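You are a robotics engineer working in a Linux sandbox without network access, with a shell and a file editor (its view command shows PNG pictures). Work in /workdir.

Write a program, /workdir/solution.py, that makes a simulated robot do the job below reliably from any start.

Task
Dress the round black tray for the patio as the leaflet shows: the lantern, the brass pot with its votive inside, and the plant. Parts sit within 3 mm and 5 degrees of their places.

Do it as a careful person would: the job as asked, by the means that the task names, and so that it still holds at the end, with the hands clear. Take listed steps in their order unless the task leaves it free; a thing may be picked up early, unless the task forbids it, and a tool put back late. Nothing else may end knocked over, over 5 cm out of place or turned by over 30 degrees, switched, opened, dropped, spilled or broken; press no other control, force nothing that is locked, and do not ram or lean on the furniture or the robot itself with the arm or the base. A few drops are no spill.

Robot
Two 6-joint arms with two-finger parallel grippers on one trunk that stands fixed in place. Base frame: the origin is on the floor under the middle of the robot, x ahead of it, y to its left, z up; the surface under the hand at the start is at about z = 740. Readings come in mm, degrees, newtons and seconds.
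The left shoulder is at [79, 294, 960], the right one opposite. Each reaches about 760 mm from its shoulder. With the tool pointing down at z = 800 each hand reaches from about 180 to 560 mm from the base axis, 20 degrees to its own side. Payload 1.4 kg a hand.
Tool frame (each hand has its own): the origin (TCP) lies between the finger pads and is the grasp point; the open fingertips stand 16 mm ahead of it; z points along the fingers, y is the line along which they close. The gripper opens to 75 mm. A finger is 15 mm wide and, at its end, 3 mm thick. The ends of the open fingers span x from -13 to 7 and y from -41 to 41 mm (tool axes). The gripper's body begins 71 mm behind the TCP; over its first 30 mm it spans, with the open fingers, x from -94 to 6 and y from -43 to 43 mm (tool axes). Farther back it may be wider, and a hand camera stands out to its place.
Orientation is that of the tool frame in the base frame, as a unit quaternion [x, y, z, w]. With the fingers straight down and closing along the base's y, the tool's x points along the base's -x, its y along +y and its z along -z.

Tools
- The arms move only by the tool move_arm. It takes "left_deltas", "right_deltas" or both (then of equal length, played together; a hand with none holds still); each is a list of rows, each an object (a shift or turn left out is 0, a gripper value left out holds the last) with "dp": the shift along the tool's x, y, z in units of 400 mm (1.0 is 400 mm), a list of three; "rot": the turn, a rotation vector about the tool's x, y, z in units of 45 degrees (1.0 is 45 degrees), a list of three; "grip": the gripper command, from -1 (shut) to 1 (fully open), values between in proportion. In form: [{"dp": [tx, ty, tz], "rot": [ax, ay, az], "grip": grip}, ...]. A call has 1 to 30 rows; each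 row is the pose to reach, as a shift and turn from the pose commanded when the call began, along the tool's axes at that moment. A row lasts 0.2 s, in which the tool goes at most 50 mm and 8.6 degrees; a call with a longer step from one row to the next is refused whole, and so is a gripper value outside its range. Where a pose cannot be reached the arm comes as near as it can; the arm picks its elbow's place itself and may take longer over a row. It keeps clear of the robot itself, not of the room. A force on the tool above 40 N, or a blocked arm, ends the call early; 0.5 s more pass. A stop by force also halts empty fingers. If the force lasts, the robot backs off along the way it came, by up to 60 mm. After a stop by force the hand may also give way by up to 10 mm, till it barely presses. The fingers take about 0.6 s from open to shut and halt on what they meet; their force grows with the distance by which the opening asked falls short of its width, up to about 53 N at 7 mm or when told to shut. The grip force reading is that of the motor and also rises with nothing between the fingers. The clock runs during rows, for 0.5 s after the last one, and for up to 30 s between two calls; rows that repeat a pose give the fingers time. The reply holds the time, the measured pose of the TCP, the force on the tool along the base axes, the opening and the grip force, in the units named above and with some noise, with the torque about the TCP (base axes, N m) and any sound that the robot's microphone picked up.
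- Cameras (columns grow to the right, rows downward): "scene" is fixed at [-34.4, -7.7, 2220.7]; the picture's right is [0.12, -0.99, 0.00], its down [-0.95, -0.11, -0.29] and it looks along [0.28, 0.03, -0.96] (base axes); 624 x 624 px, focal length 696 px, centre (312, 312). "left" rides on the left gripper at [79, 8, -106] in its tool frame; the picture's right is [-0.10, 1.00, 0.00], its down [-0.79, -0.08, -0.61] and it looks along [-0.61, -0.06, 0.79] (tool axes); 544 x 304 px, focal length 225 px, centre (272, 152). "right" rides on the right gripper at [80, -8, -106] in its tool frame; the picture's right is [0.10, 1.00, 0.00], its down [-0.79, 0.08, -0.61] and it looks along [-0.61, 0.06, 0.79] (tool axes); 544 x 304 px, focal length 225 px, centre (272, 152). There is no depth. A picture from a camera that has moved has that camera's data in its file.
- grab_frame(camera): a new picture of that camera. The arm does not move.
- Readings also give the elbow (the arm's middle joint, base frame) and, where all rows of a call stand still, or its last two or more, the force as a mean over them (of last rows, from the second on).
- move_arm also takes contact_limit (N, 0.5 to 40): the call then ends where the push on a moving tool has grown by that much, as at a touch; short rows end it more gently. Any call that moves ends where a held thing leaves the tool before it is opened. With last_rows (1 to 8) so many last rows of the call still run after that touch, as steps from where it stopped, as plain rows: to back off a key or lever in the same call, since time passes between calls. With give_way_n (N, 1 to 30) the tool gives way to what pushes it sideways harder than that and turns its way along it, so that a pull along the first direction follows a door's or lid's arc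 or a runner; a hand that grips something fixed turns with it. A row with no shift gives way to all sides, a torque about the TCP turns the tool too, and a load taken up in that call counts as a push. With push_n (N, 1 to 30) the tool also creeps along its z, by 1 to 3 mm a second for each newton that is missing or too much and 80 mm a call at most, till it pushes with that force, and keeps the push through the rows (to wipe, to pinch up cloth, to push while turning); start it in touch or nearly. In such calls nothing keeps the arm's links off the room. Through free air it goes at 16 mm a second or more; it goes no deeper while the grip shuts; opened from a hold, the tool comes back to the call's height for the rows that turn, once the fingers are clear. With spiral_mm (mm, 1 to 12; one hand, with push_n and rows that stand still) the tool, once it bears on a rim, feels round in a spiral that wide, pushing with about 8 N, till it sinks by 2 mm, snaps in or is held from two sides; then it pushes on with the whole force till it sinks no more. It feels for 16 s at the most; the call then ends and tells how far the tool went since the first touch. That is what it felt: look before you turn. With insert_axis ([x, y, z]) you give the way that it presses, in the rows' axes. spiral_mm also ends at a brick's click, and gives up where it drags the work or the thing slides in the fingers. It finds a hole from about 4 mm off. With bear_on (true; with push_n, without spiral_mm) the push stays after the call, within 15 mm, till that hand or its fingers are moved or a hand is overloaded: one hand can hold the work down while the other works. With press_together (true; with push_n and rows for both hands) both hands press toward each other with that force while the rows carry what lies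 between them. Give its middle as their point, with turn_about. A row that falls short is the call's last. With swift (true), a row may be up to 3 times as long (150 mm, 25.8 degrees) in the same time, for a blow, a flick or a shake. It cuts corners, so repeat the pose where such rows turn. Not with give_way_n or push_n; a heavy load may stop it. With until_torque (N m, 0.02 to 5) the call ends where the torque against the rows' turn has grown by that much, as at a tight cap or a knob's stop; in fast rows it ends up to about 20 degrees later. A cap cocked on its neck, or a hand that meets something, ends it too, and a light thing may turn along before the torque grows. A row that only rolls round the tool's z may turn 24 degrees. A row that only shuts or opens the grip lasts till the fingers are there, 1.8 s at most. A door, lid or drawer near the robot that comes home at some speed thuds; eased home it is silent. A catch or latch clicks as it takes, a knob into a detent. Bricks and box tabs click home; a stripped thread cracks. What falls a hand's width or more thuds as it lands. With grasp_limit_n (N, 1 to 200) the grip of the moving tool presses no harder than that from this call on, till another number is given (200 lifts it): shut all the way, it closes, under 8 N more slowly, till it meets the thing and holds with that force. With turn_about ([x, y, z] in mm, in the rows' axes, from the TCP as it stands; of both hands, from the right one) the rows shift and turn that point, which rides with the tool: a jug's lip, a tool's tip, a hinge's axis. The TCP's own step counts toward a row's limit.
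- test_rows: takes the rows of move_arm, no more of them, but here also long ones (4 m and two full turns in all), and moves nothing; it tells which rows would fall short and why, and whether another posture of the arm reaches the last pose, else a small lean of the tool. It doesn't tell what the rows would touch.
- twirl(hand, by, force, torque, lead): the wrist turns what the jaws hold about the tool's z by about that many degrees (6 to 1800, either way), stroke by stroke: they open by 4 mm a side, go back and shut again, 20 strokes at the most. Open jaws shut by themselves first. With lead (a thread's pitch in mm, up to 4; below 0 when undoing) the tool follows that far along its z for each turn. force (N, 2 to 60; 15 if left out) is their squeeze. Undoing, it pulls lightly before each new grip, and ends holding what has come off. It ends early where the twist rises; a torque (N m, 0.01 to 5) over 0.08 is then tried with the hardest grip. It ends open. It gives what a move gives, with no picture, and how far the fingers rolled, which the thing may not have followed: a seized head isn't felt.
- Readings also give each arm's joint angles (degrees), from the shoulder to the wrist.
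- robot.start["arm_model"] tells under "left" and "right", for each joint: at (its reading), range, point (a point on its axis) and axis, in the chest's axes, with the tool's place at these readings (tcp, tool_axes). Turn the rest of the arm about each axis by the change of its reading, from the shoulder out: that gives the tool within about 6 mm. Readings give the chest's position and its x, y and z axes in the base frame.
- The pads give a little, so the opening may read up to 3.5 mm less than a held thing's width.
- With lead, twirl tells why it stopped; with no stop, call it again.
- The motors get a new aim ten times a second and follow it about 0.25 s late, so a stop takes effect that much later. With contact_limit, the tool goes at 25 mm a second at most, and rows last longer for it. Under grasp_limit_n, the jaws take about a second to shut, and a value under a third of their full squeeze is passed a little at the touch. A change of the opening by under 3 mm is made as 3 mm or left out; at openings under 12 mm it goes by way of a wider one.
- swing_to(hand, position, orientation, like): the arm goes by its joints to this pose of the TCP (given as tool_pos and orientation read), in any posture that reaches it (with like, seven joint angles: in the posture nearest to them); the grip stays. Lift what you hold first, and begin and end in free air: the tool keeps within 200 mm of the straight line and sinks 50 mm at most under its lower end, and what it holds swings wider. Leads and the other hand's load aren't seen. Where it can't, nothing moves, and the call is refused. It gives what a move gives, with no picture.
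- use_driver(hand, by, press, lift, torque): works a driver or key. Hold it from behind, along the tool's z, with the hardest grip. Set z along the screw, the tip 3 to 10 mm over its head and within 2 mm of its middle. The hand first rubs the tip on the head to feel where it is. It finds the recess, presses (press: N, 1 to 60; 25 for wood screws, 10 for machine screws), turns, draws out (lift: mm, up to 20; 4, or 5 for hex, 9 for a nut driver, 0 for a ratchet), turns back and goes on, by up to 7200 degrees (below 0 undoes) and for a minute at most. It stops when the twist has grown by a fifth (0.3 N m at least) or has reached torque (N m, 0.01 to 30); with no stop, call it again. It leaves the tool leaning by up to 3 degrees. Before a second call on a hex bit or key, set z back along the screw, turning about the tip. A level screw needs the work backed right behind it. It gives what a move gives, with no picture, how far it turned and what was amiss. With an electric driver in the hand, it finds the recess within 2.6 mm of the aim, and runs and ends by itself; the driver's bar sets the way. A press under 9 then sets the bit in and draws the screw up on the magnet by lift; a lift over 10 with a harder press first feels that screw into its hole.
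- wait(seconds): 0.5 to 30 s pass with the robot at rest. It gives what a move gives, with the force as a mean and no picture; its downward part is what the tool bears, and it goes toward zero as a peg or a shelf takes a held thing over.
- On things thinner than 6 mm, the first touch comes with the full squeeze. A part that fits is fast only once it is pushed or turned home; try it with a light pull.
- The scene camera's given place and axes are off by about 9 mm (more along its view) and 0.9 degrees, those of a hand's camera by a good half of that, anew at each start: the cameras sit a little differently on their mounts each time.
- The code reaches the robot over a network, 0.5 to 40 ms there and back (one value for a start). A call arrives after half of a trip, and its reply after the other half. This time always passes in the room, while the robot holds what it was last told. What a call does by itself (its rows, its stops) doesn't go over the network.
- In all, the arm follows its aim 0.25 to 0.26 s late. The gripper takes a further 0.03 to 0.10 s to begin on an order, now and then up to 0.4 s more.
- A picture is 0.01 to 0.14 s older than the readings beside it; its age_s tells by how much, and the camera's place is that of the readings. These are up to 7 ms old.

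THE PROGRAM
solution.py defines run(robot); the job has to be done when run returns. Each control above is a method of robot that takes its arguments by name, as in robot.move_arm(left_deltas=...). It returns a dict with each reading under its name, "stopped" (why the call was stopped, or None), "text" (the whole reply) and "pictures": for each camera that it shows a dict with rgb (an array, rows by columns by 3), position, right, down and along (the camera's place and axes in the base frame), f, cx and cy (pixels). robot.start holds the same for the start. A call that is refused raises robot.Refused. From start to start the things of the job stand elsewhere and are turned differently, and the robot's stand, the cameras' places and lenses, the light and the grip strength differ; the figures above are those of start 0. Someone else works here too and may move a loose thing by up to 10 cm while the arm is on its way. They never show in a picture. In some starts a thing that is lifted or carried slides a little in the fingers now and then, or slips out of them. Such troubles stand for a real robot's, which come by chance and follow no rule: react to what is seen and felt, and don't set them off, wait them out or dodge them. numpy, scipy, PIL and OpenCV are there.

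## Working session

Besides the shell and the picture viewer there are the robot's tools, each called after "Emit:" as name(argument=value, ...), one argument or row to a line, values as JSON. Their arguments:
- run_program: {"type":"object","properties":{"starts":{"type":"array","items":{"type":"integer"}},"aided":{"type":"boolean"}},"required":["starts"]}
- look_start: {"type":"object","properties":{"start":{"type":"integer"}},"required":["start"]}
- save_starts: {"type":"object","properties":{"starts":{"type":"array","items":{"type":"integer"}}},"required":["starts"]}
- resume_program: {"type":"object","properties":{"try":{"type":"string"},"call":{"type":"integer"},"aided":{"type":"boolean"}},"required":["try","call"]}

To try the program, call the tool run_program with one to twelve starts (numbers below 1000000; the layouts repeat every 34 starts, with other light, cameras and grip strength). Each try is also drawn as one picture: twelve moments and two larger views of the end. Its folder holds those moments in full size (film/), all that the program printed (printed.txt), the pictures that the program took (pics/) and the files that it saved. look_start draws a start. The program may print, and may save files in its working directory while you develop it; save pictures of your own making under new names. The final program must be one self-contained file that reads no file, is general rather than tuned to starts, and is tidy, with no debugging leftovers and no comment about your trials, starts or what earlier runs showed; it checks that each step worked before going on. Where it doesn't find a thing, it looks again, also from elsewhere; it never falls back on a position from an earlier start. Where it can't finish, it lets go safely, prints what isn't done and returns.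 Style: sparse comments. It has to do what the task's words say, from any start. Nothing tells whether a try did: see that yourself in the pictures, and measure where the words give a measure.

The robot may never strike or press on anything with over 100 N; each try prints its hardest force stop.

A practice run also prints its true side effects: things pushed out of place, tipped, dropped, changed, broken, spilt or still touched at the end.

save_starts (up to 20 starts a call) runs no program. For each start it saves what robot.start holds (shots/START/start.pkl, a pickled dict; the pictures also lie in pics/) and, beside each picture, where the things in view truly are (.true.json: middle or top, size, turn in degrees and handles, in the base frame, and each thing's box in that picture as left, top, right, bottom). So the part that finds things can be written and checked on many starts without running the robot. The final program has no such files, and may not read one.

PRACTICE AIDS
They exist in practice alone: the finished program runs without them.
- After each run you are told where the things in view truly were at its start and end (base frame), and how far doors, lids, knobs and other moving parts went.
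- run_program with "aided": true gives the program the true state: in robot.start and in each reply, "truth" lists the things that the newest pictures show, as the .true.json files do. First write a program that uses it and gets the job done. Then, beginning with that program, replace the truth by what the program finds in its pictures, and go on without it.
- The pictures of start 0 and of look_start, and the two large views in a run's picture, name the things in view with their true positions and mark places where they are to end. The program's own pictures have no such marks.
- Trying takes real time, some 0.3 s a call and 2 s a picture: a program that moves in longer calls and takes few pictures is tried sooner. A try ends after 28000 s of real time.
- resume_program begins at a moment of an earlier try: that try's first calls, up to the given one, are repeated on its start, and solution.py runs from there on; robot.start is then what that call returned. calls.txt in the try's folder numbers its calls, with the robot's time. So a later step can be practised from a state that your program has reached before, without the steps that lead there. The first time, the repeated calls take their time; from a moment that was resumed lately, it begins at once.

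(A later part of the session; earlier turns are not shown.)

```bash
cd /workdir; cat src/d_vision.py src/e_scene.py
```

```text
# ---------------------------------------------------------------- seeing

WOOD = np.array([.56, .44, .31])


class Thing:
    """A thing and its pose: in the room, or in the tool frame of the arm that holds it."""

    def __init__(self, belief, name):
        self.belief, self.name, self.shape = belief, name, SHAPES[name]
        self.index = belief.add(self, np.zeros(6))
        self.T = self.holder = None
        self.missed = 0

    def nudge(self, step):
        if self.T is not None:
            self.T = nudged(self.T, step)

    def put(self, T, sigma):
        self.T, self.holder, self.missed = T, None, 0
        self.belief.reset(self.index, sigma)

    def pose(self):
        return self.holder.tool() @ self.T if self.holder else self.T

    def spot(self):
        return self.pose()[:3, 3]

    def tilt(self):
        return np.arccos(np.clip(self.pose()[Z, Z], -1, 1))

    def jacobian(self):
        J = self.holder.jacobian(self.spot()) if self.holder else np.zeros((6, len(self.belief.P)))
        J[:, self.index] = both(self.holder.tool()) if self.holder else np.eye(6)
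        return J

    def loosen(self, mm, degrees=0., about=None):
        """Allows for a shift along the room's axes, and for a turn about some point."""
        axes = lever(np.zeros(3) if about is None else self.spot() - about)
        self.belief.loosen(self.index, sigmas(mm, degrees), both(self.holder.tool()).T @ axes if self.holder else axes)

    def hand_to(self, arm):
        """From now on it rides with this arm, or with None stands in the room."""
        T, J = self.pose(), self.jacobian()
        if arm:
            J = both(arm.tool()).T @ (J - arm.jacobian(T[:3, 3]))
            T = inverse(arm.tool()) @ T
            arm.held = self
            arm.friction.expect_load(self.shape.kg)
        elif self.holder:
            self.holder.held = None
            self.holder.friction.expect_load(0)
        self.belief.remap(self.index, J)
        self.T, self.holder = T, arm


def pixels(points):
    return points[..., :2] / np.maximum(points[..., 2:], 1.) * FOCAL + CENTRE


def sample(image, uv, how=cv2.INTER_LINEAR):
    count = uv.size // 2
    flat = np.zeros((count // 256 + 1, 256, 2), np.float32)
    flat.reshape(-1, 2)[:count] = uv.reshape(-1, 2)
    return cv2.remap(image, flat, None, how).reshape(flat.size // 2, -1)[:count].reshape(uv.shape[:-1] + image.shape[2:])


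class Fit:
    """A pose in the camera frame, its information matrix and how well its edges matched."""

    def __init__(self, T, H, count, match):
        self.T, self.H, self.count, self.match = T, H, count, match


class View:
    """One picture from a hand camera."""

    def __init__(self, rgb, arm):
        self.arm, self.rgb = arm, rgb
        self.lab = cv2.GaussianBlur(cv2.cvtColor(np.float32(rgb) / 255, cv2.COLOR_RGB2Lab), (0, 0), .7)
        self.slopes = {}
        self.free = np.ones((HEIGHT, WIDTH), np.uint8)
        self.depth = np.full((HEIGHT, WIDTH), 1e4, np.float32)
        self.fits = {}
        self.camera = arm.camera()

    def mask_hand(self):
        T, half = inverse(self.arm.lens()), self.arm.width / 2
        finger = np.vstack([FINGER, [[-60, 0, -60], [12, 0, -63]]]) + [0, half, 0]
        rail = np.array([[x, y, z] for x, z in ((12, -61), (17, -64), (12, -100), (-60, -100)) for y in (-half - 20, half + 20)])
        for points in (finger[[0, 1, 2, 3, 4, 5, 9, 8]], finger[[0, 5, 6, 7, 9, 8]], rail):
            for side in (1, -1):
                cv2.fillConvexPoly(self.free, cv2.convexHull(np.int32(pixels(carry(T, points * [1, side, 1])) + .5)), 0)
        self.free = cv2.erode(self.free, np.ones((7, 7), np.uint8), borderValue=0)
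        self.depth *= self.free

    def mask_arm(self, arm):
        """Notes what the other arm hides."""
        centres, radii, _ = arm.balls(arm.q, arm.width)
        centres = carry(inverse(self.camera), centres)
        for centre, radius in zip(centres, radii):
            if radius and centre[Z] > max(radius, .5 * norm(centre)):
                size = int(1.15 * radius * FOCAL * norm(centre) / centre[Z] ** 2)
                disc = cv2.circle(np.zeros_like(self.free), np.int32(pixels(centre)).tolist(), size, 1, -1) > 0
                self.depth[disc] = np.minimum(self.depth[disc], centre[Z])
        for finger in np.split(centres[radii == 0], 2):
            if (finger[:, Z] > .3 * norm(finger, axis=1)).all():
                patch = cv2.fillConvexPoly(np.zeros_like(self.free), cv2.convexHull(np.int32(pixels(finger))), 1) > 0
                self.depth[patch] = np.minimum(self.depth[patch], finger[:, Z].mean())

    def shows(self, points):
        return (points[..., Z] > 25) & (points[..., Z] < sample(self.depth, pixels(points), cv2.INTER_NEAREST))

    def slope(self, tint, blur):
        """The direction in which a tint grows, faded out where it hardly does."""
        if (tint, blur) not in self.slopes:
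            image = cv2.GaussianBlur(self.lab @ TINTS[tint], (0, 0), blur)
            g = np.dstack([cv2.Sobel(image, cv2.CV_32F, 1, 0), cv2.Sobel(image, cv2.CV_32F, 0, 1)]) * (blur + .5) / 8
            self.slopes[tint, blur] = g / np.sqrt((g * g).sum(2, keepdims=True) + 3)
        return self.slopes[tint, blur] * self.free[..., None]

    def score(self, edges, poses, blur):
        """How well the edges lie on the picture's, for each of many poses."""
        points = carry(poses, edges[:, :3])
        uv = pixels(points)
        way = unit(pixels(carry(poses, edges[:, :3] + .2 * edges[:, 3:6])) - uv)
        total = np.zeros(uv.shape[:-1])
        for tint in np.unique(edges[:, 6]).astype(int):
            k = edges[:, 6] == tint
            g = sample(self.slope(tint, blur), uv[:, k])
            fit = g[..., 0] * way[:, k, 1] - g[..., 1] * way[:, k, 0]
            total[:, k] = np.where(edges[k, 7] == EITHER, abs(fit), fit * edges[k, 7])
        return np.maximum(total * total * total, -.2), self.shows(points)

    def visible(self, shape, T, others):
        edges = shape.edges(T)
        if len(edges):
            edges = edges[self.shows(carry(T, edges[:, :3]))]
        if len(edges) and shape is not SHAPES['hand']:
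            edges = edges[~shape.hides(edges[:, :3], inverse(T)[:3, 3], 2., -.8)]
        for other, there in others:
            if len(edges):
                back = inverse(there)
                edges = edges[~other.hides(carry(back @ T, edges[:, :3]), back[:3, 3], 4., 1.5)]
        return edges

    def linear(self, edges, T):
        """Each edge point's pixel, its normal there, and how a step of the pose moves it along that."""
        points = carry(T, edges[:, :3])
        uv = pixels(points)
        way = unit(pixels(carry(T, edges[:, :3] + .2 * edges[:, 3:6])) - uv)
        normal = np.c_[way[:, 1], -way[:, 0]]
        g = np.c_[normal, -(normal * points[:, :2]).sum(1) / points[:, Z]] * FOCAL / points[:, 2:]
        return uv, normal, np.c_[g, np.cross(points - T[:3, 3], g)]

    def offsets(self, edges, uv, normal, reach):
        """How far along its normal each edge point lies from the picture's edge, and that edge's strength."""
        s = np.arange(-reach - 1, reach + 1.1, .5)
        lab = sample(self.lab, uv[:, None] + normal[:, None] * s[:, None], cv2.INTER_CUBIC)
        change, s = lab[:, 2:] - lab[:, :-2], s[2:-2]
        size = norm(change, axis=2)
        wanted = (change * TINTS[edges[:, 6].astype(int), None]).sum(2)
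        wanted = np.where(edges[:, 7:] == EITHER, size, np.minimum(size, 3 * wanted * edges[:, 7:]))[:, 1:-1]
        a, b, c = size[:, :-2], size[:, 1:-1], size[:, 2:]
        peaks = np.where((b >= a) & (b >= c), np.maximum(wanted, 0), 0)
        k = np.arange(len(uv)), (np.sqrt(peaks) * np.exp(-(s / reach) ** 2)).argmax(1)
        fine = .25 * (a - c)[k] / np.minimum((a - 2 * b + c)[k], -1e-6)
        return s[k[1]] + np.clip(fine, -.5, .5), peaks[k]

    def search(self, edges, T, S, spread):
        """The best of many poses drawn from the covariance S, which is worth so many pixels."""
        random = np.random.default_rng(0)
        edges = edges[::max(1, len(edges) // 110)]
        values, axes = np.linalg.eigh(S)
        root, best, scale = axes * np.sqrt(np.maximum(values, 0)), np.zeros(6), 1.
        while spread * scale > .5:
            blur = float(np.clip(np.round(spread * scale / 4), .5, 4))
            draws = best + scale * random.normal(size=(int(np.clip(250 * spread * scale, 300, 4000)), 6))
            draws[0] = best
            score = self.score(edges, nudged(T, draws @ root.T), blur)[0].mean(1)
            best, scale = draws[(score - .003 * (draws ** 2).sum(1)).argmax()], scale * .35
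        return nudged(T, root @ best)

    def fit(self, shape, T, S, others=()):
        """Lays a shape's edges on the picture's, starting from the pose T with the covariance S."""
        edges, start = self.visible(shape, T, others), T
        if len(edges) < 14:
            return None
        G = self.linear(edges, T)[2]
        spread = np.percentile(np.sqrt(((G @ S) * G).sum(1)), 80)
        if spread > 1:
            T = self.search(edges, T, S, spread)
            edges = self.visible(shape, T, others)
            if len(edges) < 14:
                return None
        for reach in (3, 2.5, 2, 2, 2):
            uv, normal, G = self.linear(edges, T)
            d, strength = self.offsets(edges, uv, normal, reach)
            weight = np.clip((strength - .8) / 4, 0, 1) / (1 + (d / (.28 * reach)) ** 2) ** 1.5 / .45 ** 2
            swell = edges[:, 7] * weight
            pull, total = G.T @ swell, abs(swell).sum() + 1 / (1. if shape.tip else .15) ** 2
            H = G.T @ (G * weight[:, None]) - np.outer(pull, pull) / total
            b = G.T @ (weight * d) - pull * (swell @ d) / total
            off = gap(T, start)
            step = S @ np.linalg.solve(np.eye(6) + H @ S, b + H @ off) - off
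            T, b = nudged(T, step), b - H @ step
        rest = np.linalg.solve(H + np.diag(sigmas(30, 20) ** -2), b)
        fit = Fit(T, H, len(edges), np.mean((abs(d) < .9) & (strength > 1.8)))
        fit.rest, fit.edges = rest, edges
        fit.d, fit.weight, fit.G = d, weight, G  # dbg
        return fit

    def colours(self, wood):
        """Masks of the parts' colours, with the light's cast taken out by the table's colour."""
        h, s, v = cv2.split(cv2.cvtColor(cv2.GaussianBlur(np.float32(self.rgb), (0, 0), .8) * np.float32(WOOD / wood), cv2.COLOR_RGB2HSV))
        masks = {'black': (v < .42) & (s < .3), 'white': (v > .38) & (s < .22),
                 'cream': (v > .42) & (s > .09) & (s < .36) & (h > 36) & (h < 70),
                 'brass': (h > 24) & (h < 62) & ((s > .62) | (h > 43) & (s > .35)),
                 'pink': ((h > 320) | (h < 24)) & (s > .14),
                 'moss': (h > 54) & (h < 115) & (s > .15) & (v < .55)}
        return {name: np.uint8(mask) * self.free for name, mask in masks.items()}


# ---------------------------------------------------------------- the scene

LEAVES = 101.
SPRIG_PROBES = np.array(
    [(r, z, 0) for r, z in ((0, 72), (0, 86), (0, 101), (0, 116), (0, 130), (12, 85), (-12, 85), (13, 102), (-13, 102), (11, 119), (-11, 119))]
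    + [(0, z, 1) for z in (4, 12, 20, 28, 36, 44, 52)]
    + [(r, z, 2) for r, z in ((28, 85), (-28, 85), (28, 115), (-28, 115), (0, 145), (14, 141), (-14, 141))]
    + [(r, z, 3) for r, z in ((0, -6), (9, 15), (-9, 15), (9, 35), (-9, 35), (12, 54), (-12, 54))], float)
SLAB = Shape([(-160, 0), (160, 0), (160, 75), (-160, 75)], depth=1040), shift(z=822)
TRUNK = Shape([(-130, 0), (50, 0), (50, 550), (-130, 550)], depth=280), shift(z=890)


class Scene:
    """All that is known about the arms and the things, and the ways to learn more by looking."""

    def __init__(self, robot):
        self.robot, self.belief = robot, Belief()
        self.left, self.right = self.arms = [Arm(self, name) for name in ('left', 'right')]
        self.parts = {name: Thing(self.belief, name) for name in SHAPES if name not in ('hand', 'sprig')}
        self.sprigs = [Thing(self.belief, 'sprig') for _ in HOLES]
        self.tray, self.planter = self.parts['tray'], self.parts['planter']
        self.wood = {}

    def known(self):
        return [thing for thing in [*self.parts.values(), *self.sprigs] if thing.T is not None]

    def other(self, arm):
        return self.right if arm is self.left else self.left

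    def look(self, arm, *first):
        """Takes a picture and refines all estimates by it."""
        picture = self.robot.grab_frame(camera=arm.name)['pictures'][arm.name]
        axes = Rotation.from_matrix(np.transpose([picture[k] for k in ('right', 'down', 'along')])).as_matrix()
        arm.moved(joints_for(arm.shoulder, pose(axes, picture['position']) @ inverse(arm.mount)))
        view = View(picture['rgb'], arm)
        dbg_view(self, view, 'before')
        if arm.hand_looks < 4 and arm.width > OPEN - 1 and not arm.held:
            self.see_hand(view)
        view.mask_hand()
        view.mask_arm(self.other(arm))
        eye = arm.camera()[:3, 3]
        rest = sorted(self.known(), key=lambda thing: norm(thing.spot() - eye) / thing.shape.radius ** .5)
        for thing in [*first, *(thing for thing in rest if thing not in first)]:
            self.track(view, thing)
        view.camera, view.q, view.lash = arm.camera(), arm.q, arm.lash
        dbg_view(self, view, 'after', first)
        return view

    def absorb(self, fit, relative, blur):
        H = np.linalg.solve(np.eye(6) + fit.H * blur ** 2, fit.H)

        def measure():
            T, J = relative()
            return gap(fit.T, T) + fit.rest, J

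        self.belief.fuse(measure, H)

    def see_hand(self, view):
        arm = view.arm

        def relative():
            lens, J = arm.lens(), np.zeros((6, len(self.belief.P)))
            J[:, arm.index[LENS]] = -both(lens).T @ lever(-lens[:3, 3])
            return inverse(lens), J

        T, J = relative()
        fit = view.fit(SHAPES['hand'], T, J @ self.belief.P @ J.T)
        dbg('hand', arm.name, fit and (fit.count, round(fit.match, 2)))
        if fit and fit.match > .6:
            self.absorb(fit, relative, sigmas(.25, .25))
            arm.hand_looks += 1

    def relative(self, arm, thing):
        """A thing's pose as an arm's camera sees it, and how that depends on the estimates."""
        camera = arm.camera()
        return inverse(camera) @ thing.pose(), both(camera).T @ (thing.jacobian() - arm.jacobian(thing.spot(), True))

    def in_front(self, arm, thing):
        back = inverse(arm.camera())
        solids = [(other.shape, other.pose()) for other in self.known() if other is not thing] + [SLAB]
        return [(shape, back @ T) for shape, T in solids]

    def track(self, view, thing):
        """Refines the estimates by one thing's outline. A thing that has moved a little is followed."""
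        arm = view.arm
        T, J = self.relative(arm, thing)
        if norm(T[:3, 3]) > 700 or not len(view.visible(thing.shape, T, ())):
            return None
        S, others = J @ self.belief.P @ J.T, self.in_front(arm, thing)
        fit = view.fit(thing.shape, T, S, others)
        if fit and fit.count >= 45 and fit.match < .6 and thing.name not in ('leaflet', 'sprig'):
            room = both(arm.camera()).T
            slip = ((4, 4, 4), (4, 4, 4)) if thing.holder else ((5, 5, .3), (.3, .3, 4))
            again = view.fit(thing.shape, T, S + room * sigmas(*slip) ** 2 @ room.T, others)
            if again and again.match > max(.55, fit.match + .2) and again.count > .7 * fit.count:
                dbg('moved', thing.name, fit.match, again.match, gap(again.T, fit.T) / sigmas(1, 1))
                thing.loosen(*slip)
                fit = again
        view.fits[thing] = fit
        if fit and fit.match > .45:
            self.absorb(fit, lambda: self.relative(arm, thing), sigmas((.2, .2, .4), .35))
            thing.missed = 0
        elif fit and fit.count >= 30 and fit.match < .25:
            thing.missed += 1
        return fit

    def revisit(self, views, thing):
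        """Tracks a newly found thing in earlier pictures."""
        for view in views:
            arm = view.arm
            now = arm.q, arm.lash
            arm.moved(view.q)
            arm.lash = view.lash
            self.track(view, thing)
            view.camera = arm.camera()
            arm.moved(now[0])
            arm.lash = now[1]

    def colours(self, view):
        if not hasattr(view, 'masks'):
            view.masks = view.colours(self.wood.get(view.arm, 235 * WOOD))
        return view.masks

    def learn_wood(self, views):
        """The table's colour in an arm's camera, taken from around the tray."""
        found = []
        for view in views:
            ring = carry(inverse(view.camera), self.tray.spot() + circle(185, 0, np.arange(0, 6.28, .02)))
            found.extend(sample(view.rgb, pixels(ring))[view.shows(ring)])
            vars(view).pop('masks', None)
        found = np.array(found, float)
        self.wood[views[0].arm] = np.median(found[found[:, 0] > 1.4 * found[:, 2]], axis=0)

    def candidates(self, views, shape, xs, ys, z=TABLE, yaws=None, blur=1.5, count=4):
        """The likeliest poses of a shape standing on a grid of places, best first."""
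        x, y = grid(xs, ys)
        spots = np.c_[x, y, z + 0 * x]
        painted, seen = np.zeros((2, len(shape.paint) or 1, len(x)))
        for view, (k, (r, height, colour)) in itertools.product(views, enumerate(shape.paint)):
            ring = circle(r, height, np.arange(8) * np.pi / 4)
            points = carry(inverse(view.camera), spots[:, None] + ring)
            seen[k] += view.shows(points).mean(1)
            painted[k] += (sample(self.colours(view)[colour], pixels(points), cv2.INTER_NEAREST) * (points[..., Z] > 25)).mean(1)
        paint = (painted / (seen + .15) + .05).prod(0) ** (1 / len(painted)) if shape.paint else 1 + 0 * x
        for thing in self.known():
            if thing.name not in ('tray', 'sprig') and not thing.holder and z == TABLE:
                paint *= thing.shape.distance(carry(inverse(thing.T), spots + [0, 0, 2])) > shape.radius - 25
        chosen = np.argsort(-paint)[:min((paint > .25).sum(), 16000)]
        scores = np.zeros((len(chosen), 1 if yaws is None else len(yaws)))
        for k in range(scores.shape[1] * bool(len(chosen))):
            total, weight = 0, .4
            for view in views:
                sight = view.camera[:3, 3] - spots[chosen]
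                facing = np.arctan2(sight[:, Y], sight[:, X]) if yaws is None else yaws[k]
                edges = shape.sketch(yaws is None)
                poses = inverse(view.camera) @ shift(*spots[chosen].T) @ spin(Z, facing)
                score, shown = view.score(edges, poses, blur)
                near = np.clip(400 / norm(sight, axis=1), 0, 1) ** 2
                total, weight = total + near * (score * shown).mean(1), weight + near * shown.mean(1)
            scores[:, k] = total / weight * paint[chosen]
        found = []
        for i in np.argsort(-scores.max(1)) if len(chosen) else ():
            if all(norm(spots[chosen[i]] - T[:3, 3]) > 20 for T in found):
                found.append(shift(*spots[chosen[i]]) @ spin(Z, 0 if yaws is None else yaws[scores[i].argmax()]))
                dbg('  cand', spots[chosen[i]], round(scores[i].max(), 2), round(paint[chosen[i]], 2), level=2)
                if len(found) == count:
                    break
        return found

    def turn_planter(self, views, T):
        """The planter's pose, turned so that its holes lie on those in the pictures."""
        poses = T @ spin(Z, np.arange(0, 90, 3) * RAD)
        dots = np.vstack([hole + circle(r, 0, np.arange(8) * np.pi / 4) for hole in HOLES for r in (3, 6)])
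        total = 0
        for view in views:
            points = carry(inverse(view.camera) @ poses, dots)
            light = view.lab[..., 0]
            rough = abs(cv2.GaussianBlur(light, (0, 0), .6) - cv2.GaussianBlur(light, (0, 0), 2.5))
            clear = ~SHAPES['planter'].hides(carry(poses, dots).reshape(-1, 3) - T[:3, 3], view.camera[:3, 3] - T[:3, 3], 6., 3.)
            total = total + (np.minimum(sample(rough, pixels(points)), 8) * view.shows(points) * clear.reshape(len(poses), -1)).sum(1)
        return poses[np.argmax(total)]

    def find(self, thing, views, z=TABLE, near=None):
        """Searches pictures for a thing wherever it may stand. True if it was found."""
        xs, ys, yaws, blur, doubt = np.arange(130, 860, 4.), np.arange(-660, 720, 4.), None, 1.5, 5
        if thing is self.tray:
            xs, ys, blur, doubt = np.arange(200, 640, 8.), np.arange(-260, 340, 8.), 4, 20
        elif thing.name == 'leaflet':
            x, y, _ = self.tray.spot()
            xs, ys, yaws, blur = x + np.arange(150, 350, 5.), y + np.arange(-220, 220, 7.), np.arange(-12, 13, 2) * RAD, 2
        elif thing.name == 'block':
            yaws, blur = np.arange(0, 90, 9) * RAD, 2
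        if near is not None:
            xs, ys = xs[abs(xs - near[X]) < 170], ys[abs(ys - near[Y]) < 170]
        thing.T, thing.holder, best = None, None, (.5, None)
        for T in self.candidates(views, thing.shape, xs, ys, z, yaws, blur):
            if thing is self.planter:
                T = self.turn_planter(views, T)
            good, count = 0, 12
            for view in views:
                back = inverse(view.camera)
                S = both(back) * sigmas((doubt, doubt, doubt / 2), (doubt / 8, doubt / 8, 3)) ** 2 @ both(back).T
                others = [(other.shape, back @ other.pose()) for other in self.known()] + [(SLAB[0], back @ SLAB[1])]
                fit = norm((back @ T)[:3, 3]) < 700 and view.fit(thing.shape, back @ T, S, others)
                if fit:
                    good, count = good + fit.match * fit.count, count + fit.count
            dbg('  try', thing.name, T[:3, 3], round(good / count, 2), count, level=2)
            if good / count > best[0] + .1 * (best[1] is not None):
                best = good / count, T
        if best[1] is not None:
            thing.put(best[1], sigmas((doubt, doubt, .15), (.1, .1, 5)))
            self.revisit(sorted(views, key=lambda view: norm(view.camera[:3, 3] - thing.spot())), thing)
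        dbg('find', thing.name, thing.T is not None and thing.spot(), round(best[0], 2))
        return thing.T is not None

    def greenery(self, view):
        """How green each pixel is, and the height of what may hide a sprig there."""
        rgb = cv2.GaussianBlur(np.float32(view.rgb), (0, 0), .8) * np.float32(WOOD / self.wood[view.arm])
        red, green, blue = cv2.split(rgb)
        excess = (green - np.maximum(red, blue)) / (green + red + .03)
        cover = np.where(view.free > 0, 0, 2000).astype(np.float32)
        back = inverse(view.camera)
        solids = [(thing.shape, thing.pose()) for thing in self.known() if thing.name not in ('tray', 'sprig', 'leaflet')]
        for shape, T in solids + [SLAB]:
            points = carry(T, shape.skin)
            seen = carry(back, points)
            seen = seen[seen[:, Z] > 15]
            if len(seen) > 2:
                inside = cv2.fillConvexPoly(np.zeros_like(view.free), cv2.convexHull(np.int32(pixels(seen))), 1)
                cover = np.maximum(cover, np.float32(inside * points[:, Z].max()))
                if shape is self.planter.shape:
                    excess -= .08 * inside
        return np.clip((excess - .03) / .09, 0, 1) * view.free, cover

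    @staticmethod
    def sprig_shares(maps, middles, axes):
        """The green share of the leaves, the stem and beside each, given the leaves' middle and the way the top points."""
        total, weight = np.zeros((2, 4, len(middles)))
        for view, (green, cover) in maps:
            eye = view.camera[:3, 3]
            across = unit(np.cross(axes, eye - middles))
            points = middles[:, None] + SPRIG_PROBES[:, :1] * across[:, None] + (SPRIG_PROBES[:, 1:2] - LEAVES) * axes[:, None]
            seen = carry(inverse(view.camera), points)
            uv = pixels(seen)
            value = sample(green, uv)
            counts = view.shows(seen) & ((value > .5) | (sample(cover, uv, cv2.INTER_NEAREST) < points[..., Z]))
            near = np.clip(400 / norm(eye - middles, axis=1), 0, 1.3) ** 2
            for k in range(4):
                group = SPRIG_PROBES[:, 2] == k
                total[k] += near * (value * counts)[:, group].mean(1)
                weight[k] += near * counts[:, group].mean(1)
        return total / (weight + .12)

    def leafy(self, view, sprig):
        T = sprig.pose()
        shares = self.sprig_shares([(view, self.greenery(view))], (T @ [0, 0, LEAVES, 1])[None, :3], T[None, :3, 2])
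        dbg('leafy', shares[:, 0])
        return shares[0, 0] > .55

    def sprig_score(self, maps, middles, axes):
        leaves, stem, by_leaves, by_stem = self.sprig_shares(maps, middles, axes)
        low = np.minimum(middles[:, Z] - 21 - 12 * abs(axes[:, Z]), middles[:, Z] - LEAVES * axes[:, Z] - 3) - TABLE
        return leaves * (.6 + .6 * stem - .35 * by_stem - .3 * by_leaves) - .015 * np.maximum(-low, 0) - .003 * np.clip(low, 0, 20)

    def find_sprigs(self, views, sprigs):
        """Searches pictures for these sprigs; those that do not show become unknown."""
        maps = [(view, self.greenery(view)) for view in views]
        random = np.random.default_rng(0)
        spots = np.column_stack(grid(np.arange(130, 870, 7.), np.arange(-700, 330, 7.), TABLE + np.array([22, 40, 62, 106])))
        heading, rise = grid(np.arange(0, 360, 8) * RAD, np.array([0, 18, -18, 38]) * RAD)
        ways = np.vstack([circle(np.cos(rise), np.sin(rise), heading), [0, 0, 1]])

        def erase(sprig):
            for view, (green, cover) in maps:
                seen = carry(inverse(view.camera) @ sprig.pose(), sprig.shape.skin * [1.1, 1.1, 1])
                for part in (seen[sprig.shape.skin[:, Z] > 60], seen[sprig.shape.skin[:, Z] < 65]):
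                    if part[:, Z].min() > 15:
                        hull = cv2.convexHull(np.int32(pixels(part)))
                        cv2.fillConvexPoly(green, hull, 0)
                        cv2.fillConvexPoly(cover, hull, 2000)

        for sprig in self.sprigs:
            if sprig in sprigs:
                sprig.T = sprig.holder = None
            elif sprig.T is not None:
                erase(sprig)
        for sprig in sprigs:
            total, weight = 0, .3
            for view, (green, cover) in maps:
                seen = carry(inverse(view.camera), spots)
                value = sample(cv2.blur(green, (7, 7)), pixels(seen))
                counts = view.shows(seen) & ((value > .4) | (sample(cover, pixels(seen), cv2.INTER_NEAREST) < spots[:, Z]))
                total, weight = total + value * counts, weight + counts
            likely = total / weight - .001 * (spots[:, Z] - TABLE)
            middles = spots[np.argsort(-likely)[:400]][random.permutation(400)[:110]]
            middles, axes = np.repeat(middles, len(ways), 0), np.tile(ways, (len(middles), 1))
            for mm, share, keep in ((5, .12, 25), (3, .07, 10), (2, .04, 4), (1, .02, 1)):
                best = np.argsort(-self.sprig_score(maps, middles, axes))[:keep].repeat(1500 // keep)
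                middles = middles[best] + random.normal(size=(len(best), 3)) * mm
                axes = unit(axes[best] + random.normal(size=(len(best), 3)) * share)
            scores = self.sprig_score(maps, middles, axes)
            k = scores.argmax()
            dbg('sprig', middles[k] - 32 * axes[k], axes[k], scores[k])
            if scores[k] < .5:
                return
            sprig.put(along(axes[k], middles[k] - LEAVES * axes[k]), sigmas(4, 3))
            self.revisit(views, sprig)
            erase(sprig)
```

```bash
cd /workdir; cat src/f_plan.py src/g_hands.py
```

```text
# ---------------------------------------------------------------- planning

POST = Shape([(0, 0), (52, 0), (52, 125), (0, 125)])
GUARD = Shape([(-156, 0), (156, 0), (156, 63), (-156, 63)], depth=850)
LOW_ZONE = Shape([(-150, 0), (170, 0), (170, 38), (-150, 38)], depth=500)
TALL_ZONE = Shape([(0, 0), (300, 0), (300, 300), (0, 300)], depth=500)
PARKED = np.array([72, -5, 95, 80, 0, 0]) * RAD


class Planner(Scene):
    """Collision-free moves and places to look from."""

    def solids(self, ignore=()):
        """The things, the robot's own stand and the neighbours' stretches of the table."""
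        zones = [] if self.tray.T is None else [(LOW_ZONE, 0, 800), (TALL_ZONE, 190, 920)]
        return ([(thing.shape, thing.pose()) for thing in self.known() if thing not in ignore] + [SLAB, TRUNK]
                + [(zone, shift(*self.tray.spot() + [x, y * side, 0])) for zone, x, y in zones for side in (1, -1)])

    def clearance(self, arm, q, opening=None, ignore=(), floor=TABLE, alone=False):
        """The least distance to anything, for each row of joint readings. alone: as if it had no load and no partner."""
        centres, radii, T = arm.balls(q, arm.width if opening is None else opening)
        big = radii >= 15
        as_read = carry(shift(z=-797) @ chain(arm.shoulder, q)[0], hand_dots(OPEN))
        guard = 4 * (GUARD.distance(as_read) - np.maximum(radii[9:], 6.5) - 6).min(-1)
        if arm.held and not alone:
            skin = carry(T @ arm.held.T, arm.held.shape.skin)
            centres, radii = np.concatenate([centres, skin], -2), np.r_[radii, np.zeros(skin.shape[-2])]
            big = np.r_[big, np.arange(skin.shape[-2]) % 9 == 0]
        room = (centres[..., Z] - radii).min(-1) - floor
        room = np.where(room > 0, room * (1 + 2 * alone), room)
        for shape, there in self.solids([arm.held, *ignore]):
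            room = np.minimum(room, (shape.distance(carry(inverse(there), centres)) - radii).min(-1) + shape.give)
        post = POST.distance(centres[..., 8:, :] - arm.shoulder + [0, 0, 70]) - radii[8:]
        own = norm(centres[..., 8:, :][..., big[8:], None, :] - centres[..., None, :4, :], axis=-1) - radii[8:][big[8:], None] - 38
        room = np.min([room, guard, post.min(-1), own.min((-1, -2))], 0)
        if alone:
            return room
        theirs, sizes, _ = self.other(arm).balls(self.other(arm).q, self.other(arm).width)
        keep = (sizes >= 15) | (np.arange(len(sizes)) % 6 == 0)
        few = big | (np.arange(len(radii)) % 6 == 0)
        apart = norm(centres[..., few, None, :] - theirs[keep], axis=-1) - radii[few, None] - sizes[keep] - 20
        return np.minimum(room, apart.min((-1, -2)))

    @staticmethod
    def leg(arm, a, b):
        """Joint readings from a to b: straight and without tipping the hand, if the arm can."""
        ends = arm.links(np.array([a, b]))[0]
        f = np.linspace(0, 1, int(max(norm(ends[1, :3, 3] - ends[0, :3, 3]) / 14, abs(b - a).max() / (4 * RAD))) + 3)[:, None]
        plain = a + f * (b - a)
        R = arm.links(plain)[0][:, :3, :3]
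        up = (R @ unit(ends[0, 2, :3] * (1 - f) + ends[1, 2, :3] * f)[..., None])[..., 0]
        level = arm.solve(pose(turn(np.cross(up, [0, 0, 1])) @ R, ends[0, :3, 3] * (1 - f) + ends[1, :3, 3] * f))
        level[[0, -1]] = a, b
        smooth = within(level[1:-1], -RAD).all() and abs(np.diff(level, axis=0)).max() < 12 * RAD
        return level if smooth else plain

    @staticmethod
    def raised(arm, q, height):
        """Readings that put the tool this much higher, as straight above as the arm can."""
        T = arm.links(q)[0]
        inward = unit((arm.shoulder - T[:3, 3]) * [1, 1, 0])
        for back in (0, 15, 40):
            higher = arm.solve(shift(*inward * back + [0, 0, height]) @ T)
            if within(higher):
                return higher
        return np.clip(q - [0, height / 450, 0, 0, 0, 0], LOW, HIGH)

    def route(self, arm, goal, opening=None, margin=14.):
        """The shortest low way to these readings that keeps clear, as a list of legs."""
        ends = np.array([arm.q, goal])
        spots = arm.links(ends)[0][:, :3, 3]
        floor = TABLE + 14
        at_ends = self.clearance(arm, ends, opening, floor=floor)
        checked = {}

        def free(a, b):
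            key = a.tobytes() + b.tobytes()
            if key not in checked:
                leg = self.leg(arm, a, b)
                T = arm.links(leg)[0]
                needed = margin
                for k in (0, 1):
                    away = np.maximum(norm(T[:, :3, 3] - spots[k], axis=1), 100 * abs(leg - ends[k]).max(1))
                    aside = norm(T[:, :2, 3] - spots[k, :2], axis=1) + 60 * abs(leg - ends[k])[:, [0, 4, 5]].max(1)
                    needed = np.minimum(needed, at_ends[k] - 2 + .08 * away + .3 * aside)
                checked[key] = leg if (self.clearance(arm, leg, opening, floor=floor) >= needed).all() else None
            return checked[key]

        def attempt(stops):
            stops = [q for k, q in enumerate(stops) if k == 0 or abs(q - stops[k - 1]).max() > 1e-4]
            legs = []
            for a, b in zip(stops, stops[1:]):
                legs.append(free(a, b))
                if legs[-1] is None:
                    return None
            return legs

        top = spots[:, Z].max()
        heights = [(0, 0)] + sorted({tuple(np.maximum(z - spots[:, Z], 0)) for z in np.r_[
            spots[:, Z].min() + np.arange(15, top - spots[:, Z].min(), 25), top + np.array([0, 15, 30, 50, 75, 105, 140, 190])]})
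        stages = [[self.raised(arm, q, h) if h > 1 else q for q, h in zip(ends, pair)] for pair in heights]
        for a, b in stages:
            legs = attempt([arm.q, a, b, goal])
            if legs is not None:
                return legs
        random = np.random.default_rng(0)
        starts = [a for a, _ in stages if attempt([arm.q, a]) is not None]
        stops = [b for _, b in stages if attempt([b, goal]) is not None]
        for k in range(260):
            a, b = starts[random.integers(len(starts))], stops[random.integers(len(stops))]
            f = random.uniform()
            via = a + f * (b - a) + random.normal(size=6) * (6 + k / 8) * RAD
            if within(via) and (not arm.held or arm.links(via)[0][2, :3] @ arm.tool()[2, :3] > .9 - k / 600):
                legs = attempt([arm.q, a, via, b, goal])
                if legs is not None:
                    return legs
        raise Trouble(f'no free way for the {arm.name} arm')

    def go(self, arm, goal, opening=None):
        """Moves to these readings, and sets the empty fingers on the way."""
        legs = self.route(arm, goal, None if opening is None else max(opening, arm.width))
        dbg('go', arm.name, len(legs), arm.links(goal)[0][:3, 3], goal / RAD, level=2)
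        if legs:
            arm.travel(legs, 26. if arm.held else 42., opening)
        elif opening is not None:
            arm.grip(opening)

    def park(self, arm):
        goal = PARKED * [arm.side, 1, 1, 1, 1, 1]
        if abs(goal - arm.q).max() > 3 * RAD:
            self.go(arm, goal, None if arm.held else OPEN)

    @staticmethod
    def strain(q):
        """A cost for postures near the joints' limits or with the arm stretched out."""
        spare = np.minimum(q - LOW, HIGH - q)
        spare[..., 2] = np.minimum(spare[..., 2], q[..., 2] - 24 * RAD)
        return (np.maximum(1 - spare / (22 * RAD), 0) ** 2).sum(-1) + .15 * (q[..., 4:] ** 2).sum(-1)

    def viewpoints(self, arm, probes, distance, slant=15., bearing=None, twist=None, row=62, lowest=0., through=()):
        """Readings at which these points show well above the fingers, at about this distance and slant; best first."""
        spot = probes.mean(0)
        home = np.arctan2(*(arm.shoulder - spot)[1::-1])
        d, tilt, around, roll = grid(distance * np.array([.85, 1, 1.2, 1.5]), np.arange(0, 80, 9) * RAD,
                                     np.arange(0, 360, 20) * RAD, np.array([0, -30, 30, -60, 60, -90, 90, -125, 125, 180]) * RAD)
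        aimed = shift(*spot) @ spin(Z, home + around + np.pi) @ spin(Y, np.pi - tilt) @ shift(z=-d) @ spin(Z, roll + np.pi / 2)
        tools = aimed @ spin(X, np.arctan2(row - CENTRE[1], FOCAL)) @ inverse(arm.lens())
        q = arm.solve(tools)
        cost = abs(tilt / RAD - slant) / 14 + 3.5 * abs(np.log(d / distance)) + self.strain(q) + .4 * norm(q - arm.q, axis=1)
        if bearing is not None:
            cost += 3 * np.sin(tilt) * abs(wrap(home + around - bearing))
        if twist is not None:
            cost += 3 * abs(q[:, 5] - twist)
        order = np.argsort(cost)
        order = order[within(q[order], 2 * RAD) & (tools[order, Z, 3] > lowest)]
        centres, radii, _ = self.other(arm).balls(self.other(arm).q, self.other(arm).width)
        for first in range(0, len(order), 60):
            batch = order[first:first + 60]
            for k in batch[self.clearance(arm, q[batch], OPEN) > 18]:
                eye = aimed[k, :3, 3]
                ray = np.linspace(probes, eye, 25).reshape(-1, 3)
                if (norm(ray[:, None] - centres, axis=2) > radii + 6).all() and not any(
                        shape.hides(carry(inverse(T), probes), (inverse(T) @ np.r_[eye, 1])[:3], 6., 1.).any() for shape, T in self.solids(through)):
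                    yield q[k]

    def view_from(self, arm, spot, distance, slant=15., **wishes):
        """Moves the camera to where it sees a spot."""
        self.go_to_any(arm, self.viewpoints(arm, spot + circle(18, 0, np.arange(4) * np.pi / 2), distance, slant, **wishes))

    def go_to_any(self, arm, goals):
        for goal in itertools.islice(goals, 6):
            try:
                return self.go(arm, goal, None if arm.held else OPEN)
            except Trouble as trouble:
                dbg('no way', trouble)
        raise Trouble(f'the {arm.name} camera finds no place to look from')


# ---------------------------------------------------------------- handling

AROUND = spin(Z, np.arange(0, 360, 10) * RAD)


class Hold:
    """A way to hold a thing: tool poses in its frame, each with a cost, to be turned about its axis."""

    def __init__(self, grasps, width, depth, newtons, least=None, spare=26):
        self.grasps, self.width, self.depth, self.newtons = grasps, width, depth, newtons
        self.least, self.opening = least or max(width - 6, 1), min(width + spare, OPEN)


def upright_hold(wall, width, tips, top, newtons):
    """By a wall of this radius, or with 0 across the middle, from the height of the tips up to the top."""
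    grasps = []
    for pitch, side in itertools.product(np.array([-15, 0, 8, 16, 24, 32, 40, 48]) * RAD, (1, -1) if wall else (0,)):
        T = spin(Y, np.pi - pitch)
        pad = carry(T, subdivide(FINGER[:7] * [1, 0, 1], 1))
        lift = tips - pad[:, Z].min()
        inside = pad[pad[:, Z] + lift < top, X]
        middle = (inside.min() + inside.max()) / 2 if wall else carry(T, np.array([[-1., 0, 7]]))[0, X]
        across = side * (wall - np.ptp(inside) ** 2 / 16 / wall) if wall else 0
        grasps.append((shift(-middle, across, lift) @ T, ((pitch - 13 * RAD) / (30 * RAD)) ** 2))
    return Hold(grasps, width, top - tips, newtons)


def sprig_grasp(height, slant, deep=6):
    return shift(z=height) @ spin(Y, np.pi - slant * RAD) @ shift(1, 0, -deep)


HOLDS = {'planter': upright_hold(53.7, 5.2, 80.5, 97, 200), 'pot': upright_hold(50.5, 4, 38, 61.5, 200),
         'sleeve': upright_hold(51.1, 5.8, 124, 149.5, 200), 'lantern base': upright_hold(0, 56.4, 10.5, 27.5, 35),
         'votive': upright_hold(0, 40, 21, 43.5, 20), 'candle': upright_hold(0, 46, 52, 90, 25),
         'pot lid': upright_hold(0, 16, 29, 44.5, 35), 'lantern lid': upright_hold(0, 22, 27.5, 42.5, 35),
         'sprig': Hold([(sprig_grasp(70 + slant / 3, slant), (slant - 48) / 16) for slant in (48, 55, 62, 69, 76)], 37, 34, 8, 27, 27)}
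BY_LEAVES = Hold([(sprig_grasp(100, side * slant), abs(slant - 90) / 40)
                  for slant in (30, 50, 70, 90, 110, 130, 150) for side in (1, -1)], 37, 34, 8, 27, 27)
BY_STEM = Hold([(sprig_grasp(height, side * slant, 8), 1 + abs(slant - 90) / 40) for side in (1, -1)
                for height, slant in ((14, 55), (22, 72), (32, 90), (42, 108), (46, 125), (46, 145))], 7, 16, 15, 2, 22)


class Seat:
    """Where a part belongs: on its host, so far down inside a rim, and to be brought in from so high."""

    def __init__(self, host, offset, depth=0., clear=0.):
        self.host, self.offset, self.depth, self.hover = host, np.r_[offset, 1], depth, max(clear + 12, depth + 30)

    def spot(self):
        return (self.host.pose() @ self.offset)[:3]


class Hands(Planner):
    """Picking parts up and setting them down."""

    def sighted(self, view, thing):
        fit = view.fits.get(thing)
        if thing in self.sprigs and (not fit or fit.count < 28):
            return self.leafy(view, thing)
        return bool(fit and fit.match > .5)

    @staticmethod
    def backed(tools, way):
        """Tool poses drawn back this far, as near to straight up as the plane of the fingers allows."""
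        across = tools[..., :3, 1]
        return pose(tools[..., :3, :3], tools[..., :3, 3] + way * unit([0, 0, 1] - across * across[..., 2:]))

    def stand_cost(self, arm, tools, rise, opening, thing):
        """How awkward it is to come down to each of these tool poses."""
        q = arm.solve(self.backed(tools, np.array([0, rise / 2, rise])[:, None, None]))
        cost = np.where(within(q, 2 * RAD).all(0) & (tools[:, Z, Z] < .1), self.strain(q[0]) + .3 * self.strain(q[2]), np.inf)
        for k in np.array_split(np.flatnonzero(np.isfinite(cost)), np.isfinite(cost).sum() // 40 + 1):
            if len(k):
                room = self.clearance(arm, q[:, k], opening, [thing], TABLE, True).min(0)
                cost[k] += np.where(room > 1.5, np.maximum(1 - room / 20, 0) ** 2 * 5, np.inf)
        return cost

    def take_cost(self, arm, thing, hold, grasp):
        return self.stand_cost(arm, thing.pose() @ AROUND @ grasp, hold.depth + 25, hold.opening, thing)

    def seat_cost(self, arm, thing, seat, grasp):
        hold = HOLDS[thing.name]
        tools = shift(*seat.spot() + [0, 0, 10 * (thing.name == 'sprig')]) @ AROUND @ grasp
        return tools, self.stand_cost(arm, tools, max(seat.hover, hold.depth + 12), hold.width + 10, thing)

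    def choose(self, thing, seat, arms):
        """The cost, arm and grasp of the best way to take a thing that also suits its seat."""
        hold, options = HOLDS[thing.name], [(np.inf, None, None)]
        for arm, (grasp, dislike) in itertools.product(arms, hold.grasps):
            taking = self.take_cost(arm, thing, hold, grasp)
            if np.isfinite(taking).any():
                leaving = self.seat_cost(arm, thing, seat, grasp)[1]
                cost = taking + dislike + 1.5 * (np.tile(leaving.reshape(4, -1).min(0), 4) if thing is self.planter else leaving.min())
                options.append((cost.min(), arm, AROUND[cost.argmin()] @ grasp))
        cost, arm, grasp = min(options, key=lambda option: option[0])
        dbg('choose', thing.name, arm and arm.name, cost, 'pitch', arm and np.arccos(-grasp[2, 2]) / RAD)
        return cost, arm, grasp

    def take(self, arm, thing, hold, grasp):
        start = thing.pose()
        self.go(arm, arm.solve(self.backed(start @ grasp, hold.depth + 25)), hold.opening)
        for way in (hold.depth + 4, 0):
            if not self.sighted(self.look(arm, thing), thing) or norm(thing.spot() - start[:3, 3]) > 20:
                raise Trouble(f'the {thing.name} is not where it was')
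            arm.glide(self.backed(thing.pose() @ grasp, way), 3.)
        dbg('at grasp', gap(arm.tool(), thing.pose() @ grasp) / sigmas(1, 1))
        arm.grip(0, hold.newtons)
        dbg('gripped', thing.name, arm.width)
        if not hold.least < arm.width < hold.width + 9:
            raise Trouble(f'the {thing.name} is not in the fingers')
        thing.loosen((2, 2, .7), (1.5, 1.5, 3), arm.tool()[:3, 3])
        self.look(arm, thing)
        thing.hand_to(arm)
        arm.glide(shift(z=45 if thing.name == 'sprig' else 20) @ arm.tool(), 3., touching=True)
        thing.loosen(.6, 2, arm.tool()[:3, 3])
        self.look(arm, thing)
        dbg('lifted', thing.name, arm.width, gap(thing.T, inverse(grasp)) / sigmas(1, 1))

    def aim(self, arm, tool, spot):
        """The tool pose near this one in which the held thing stands upright on a spot."""
        now = tool @ arm.held.T
        R = turn(np.cross(now[:3, 2], [0, 0, 1])) @ now[:3, :3]
        if arm.held is self.planter:
            R = turn([0, 0, -wrap(np.arctan2(R[1, 0], R[0, 0]), np.pi / 2)]) @ R
        return pose(R, spot) @ inverse(arm.held.T)

    def approach(self, arm, thing, seat):
        """The best tool pose for setting the held thing down."""
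        tools, cost = self.seat_cost(arm, thing, seat, inverse(thing.T))
        cost += .1 * np.nan_to_num(abs(arm.solve(tools) - arm.q)[:, 5])
        if thing is self.planter:
            cost[np.arange(len(cost)) % 9 > 0] = np.inf
        if not np.isfinite(cost).any():
            raise Trouble(f'the {thing.name} cannot be brought to its place')
        return tools[cost.argmin()]

    def lower(self, arm, thing, seat):
        """Brings the held part down on its seat, looking on the way."""
        tool = self.approach(arm, thing, seat)
        self.go(arm, arm.solve(shift(z=seat.hover) @ tool))
        thing.loosen(.3, .7, arm.tool()[:3, 3])
        for height in (seat.depth + 14, seat.depth + 4, -1):
            self.look(arm, seat.host, thing)
            dbg('over', thing.name, thing.spot() - seat.spot(), thing.tilt() / RAD)
            arm.glide(self.aim(arm, tool, seat.spot() + [0, 0, height]), 1.2, touching=height < 0)
        thing.loosen(.3, .7, arm.tool()[:3, 3])
        self.look(arm, seat.host, thing)
        dbg('down', thing.name, thing.spot() - seat.spot(), thing.tilt() / RAD)

    def let_go(self, arm, thing, hold):
        thing.hand_to(None)
        arm.grip(min(hold.width + 13, OPEN))
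        thing.loosen(1.5, 1.5)
        arm.glide(self.backed(arm.tool(), hold.depth + 12), 4.)
        self.look(arm, thing)
```

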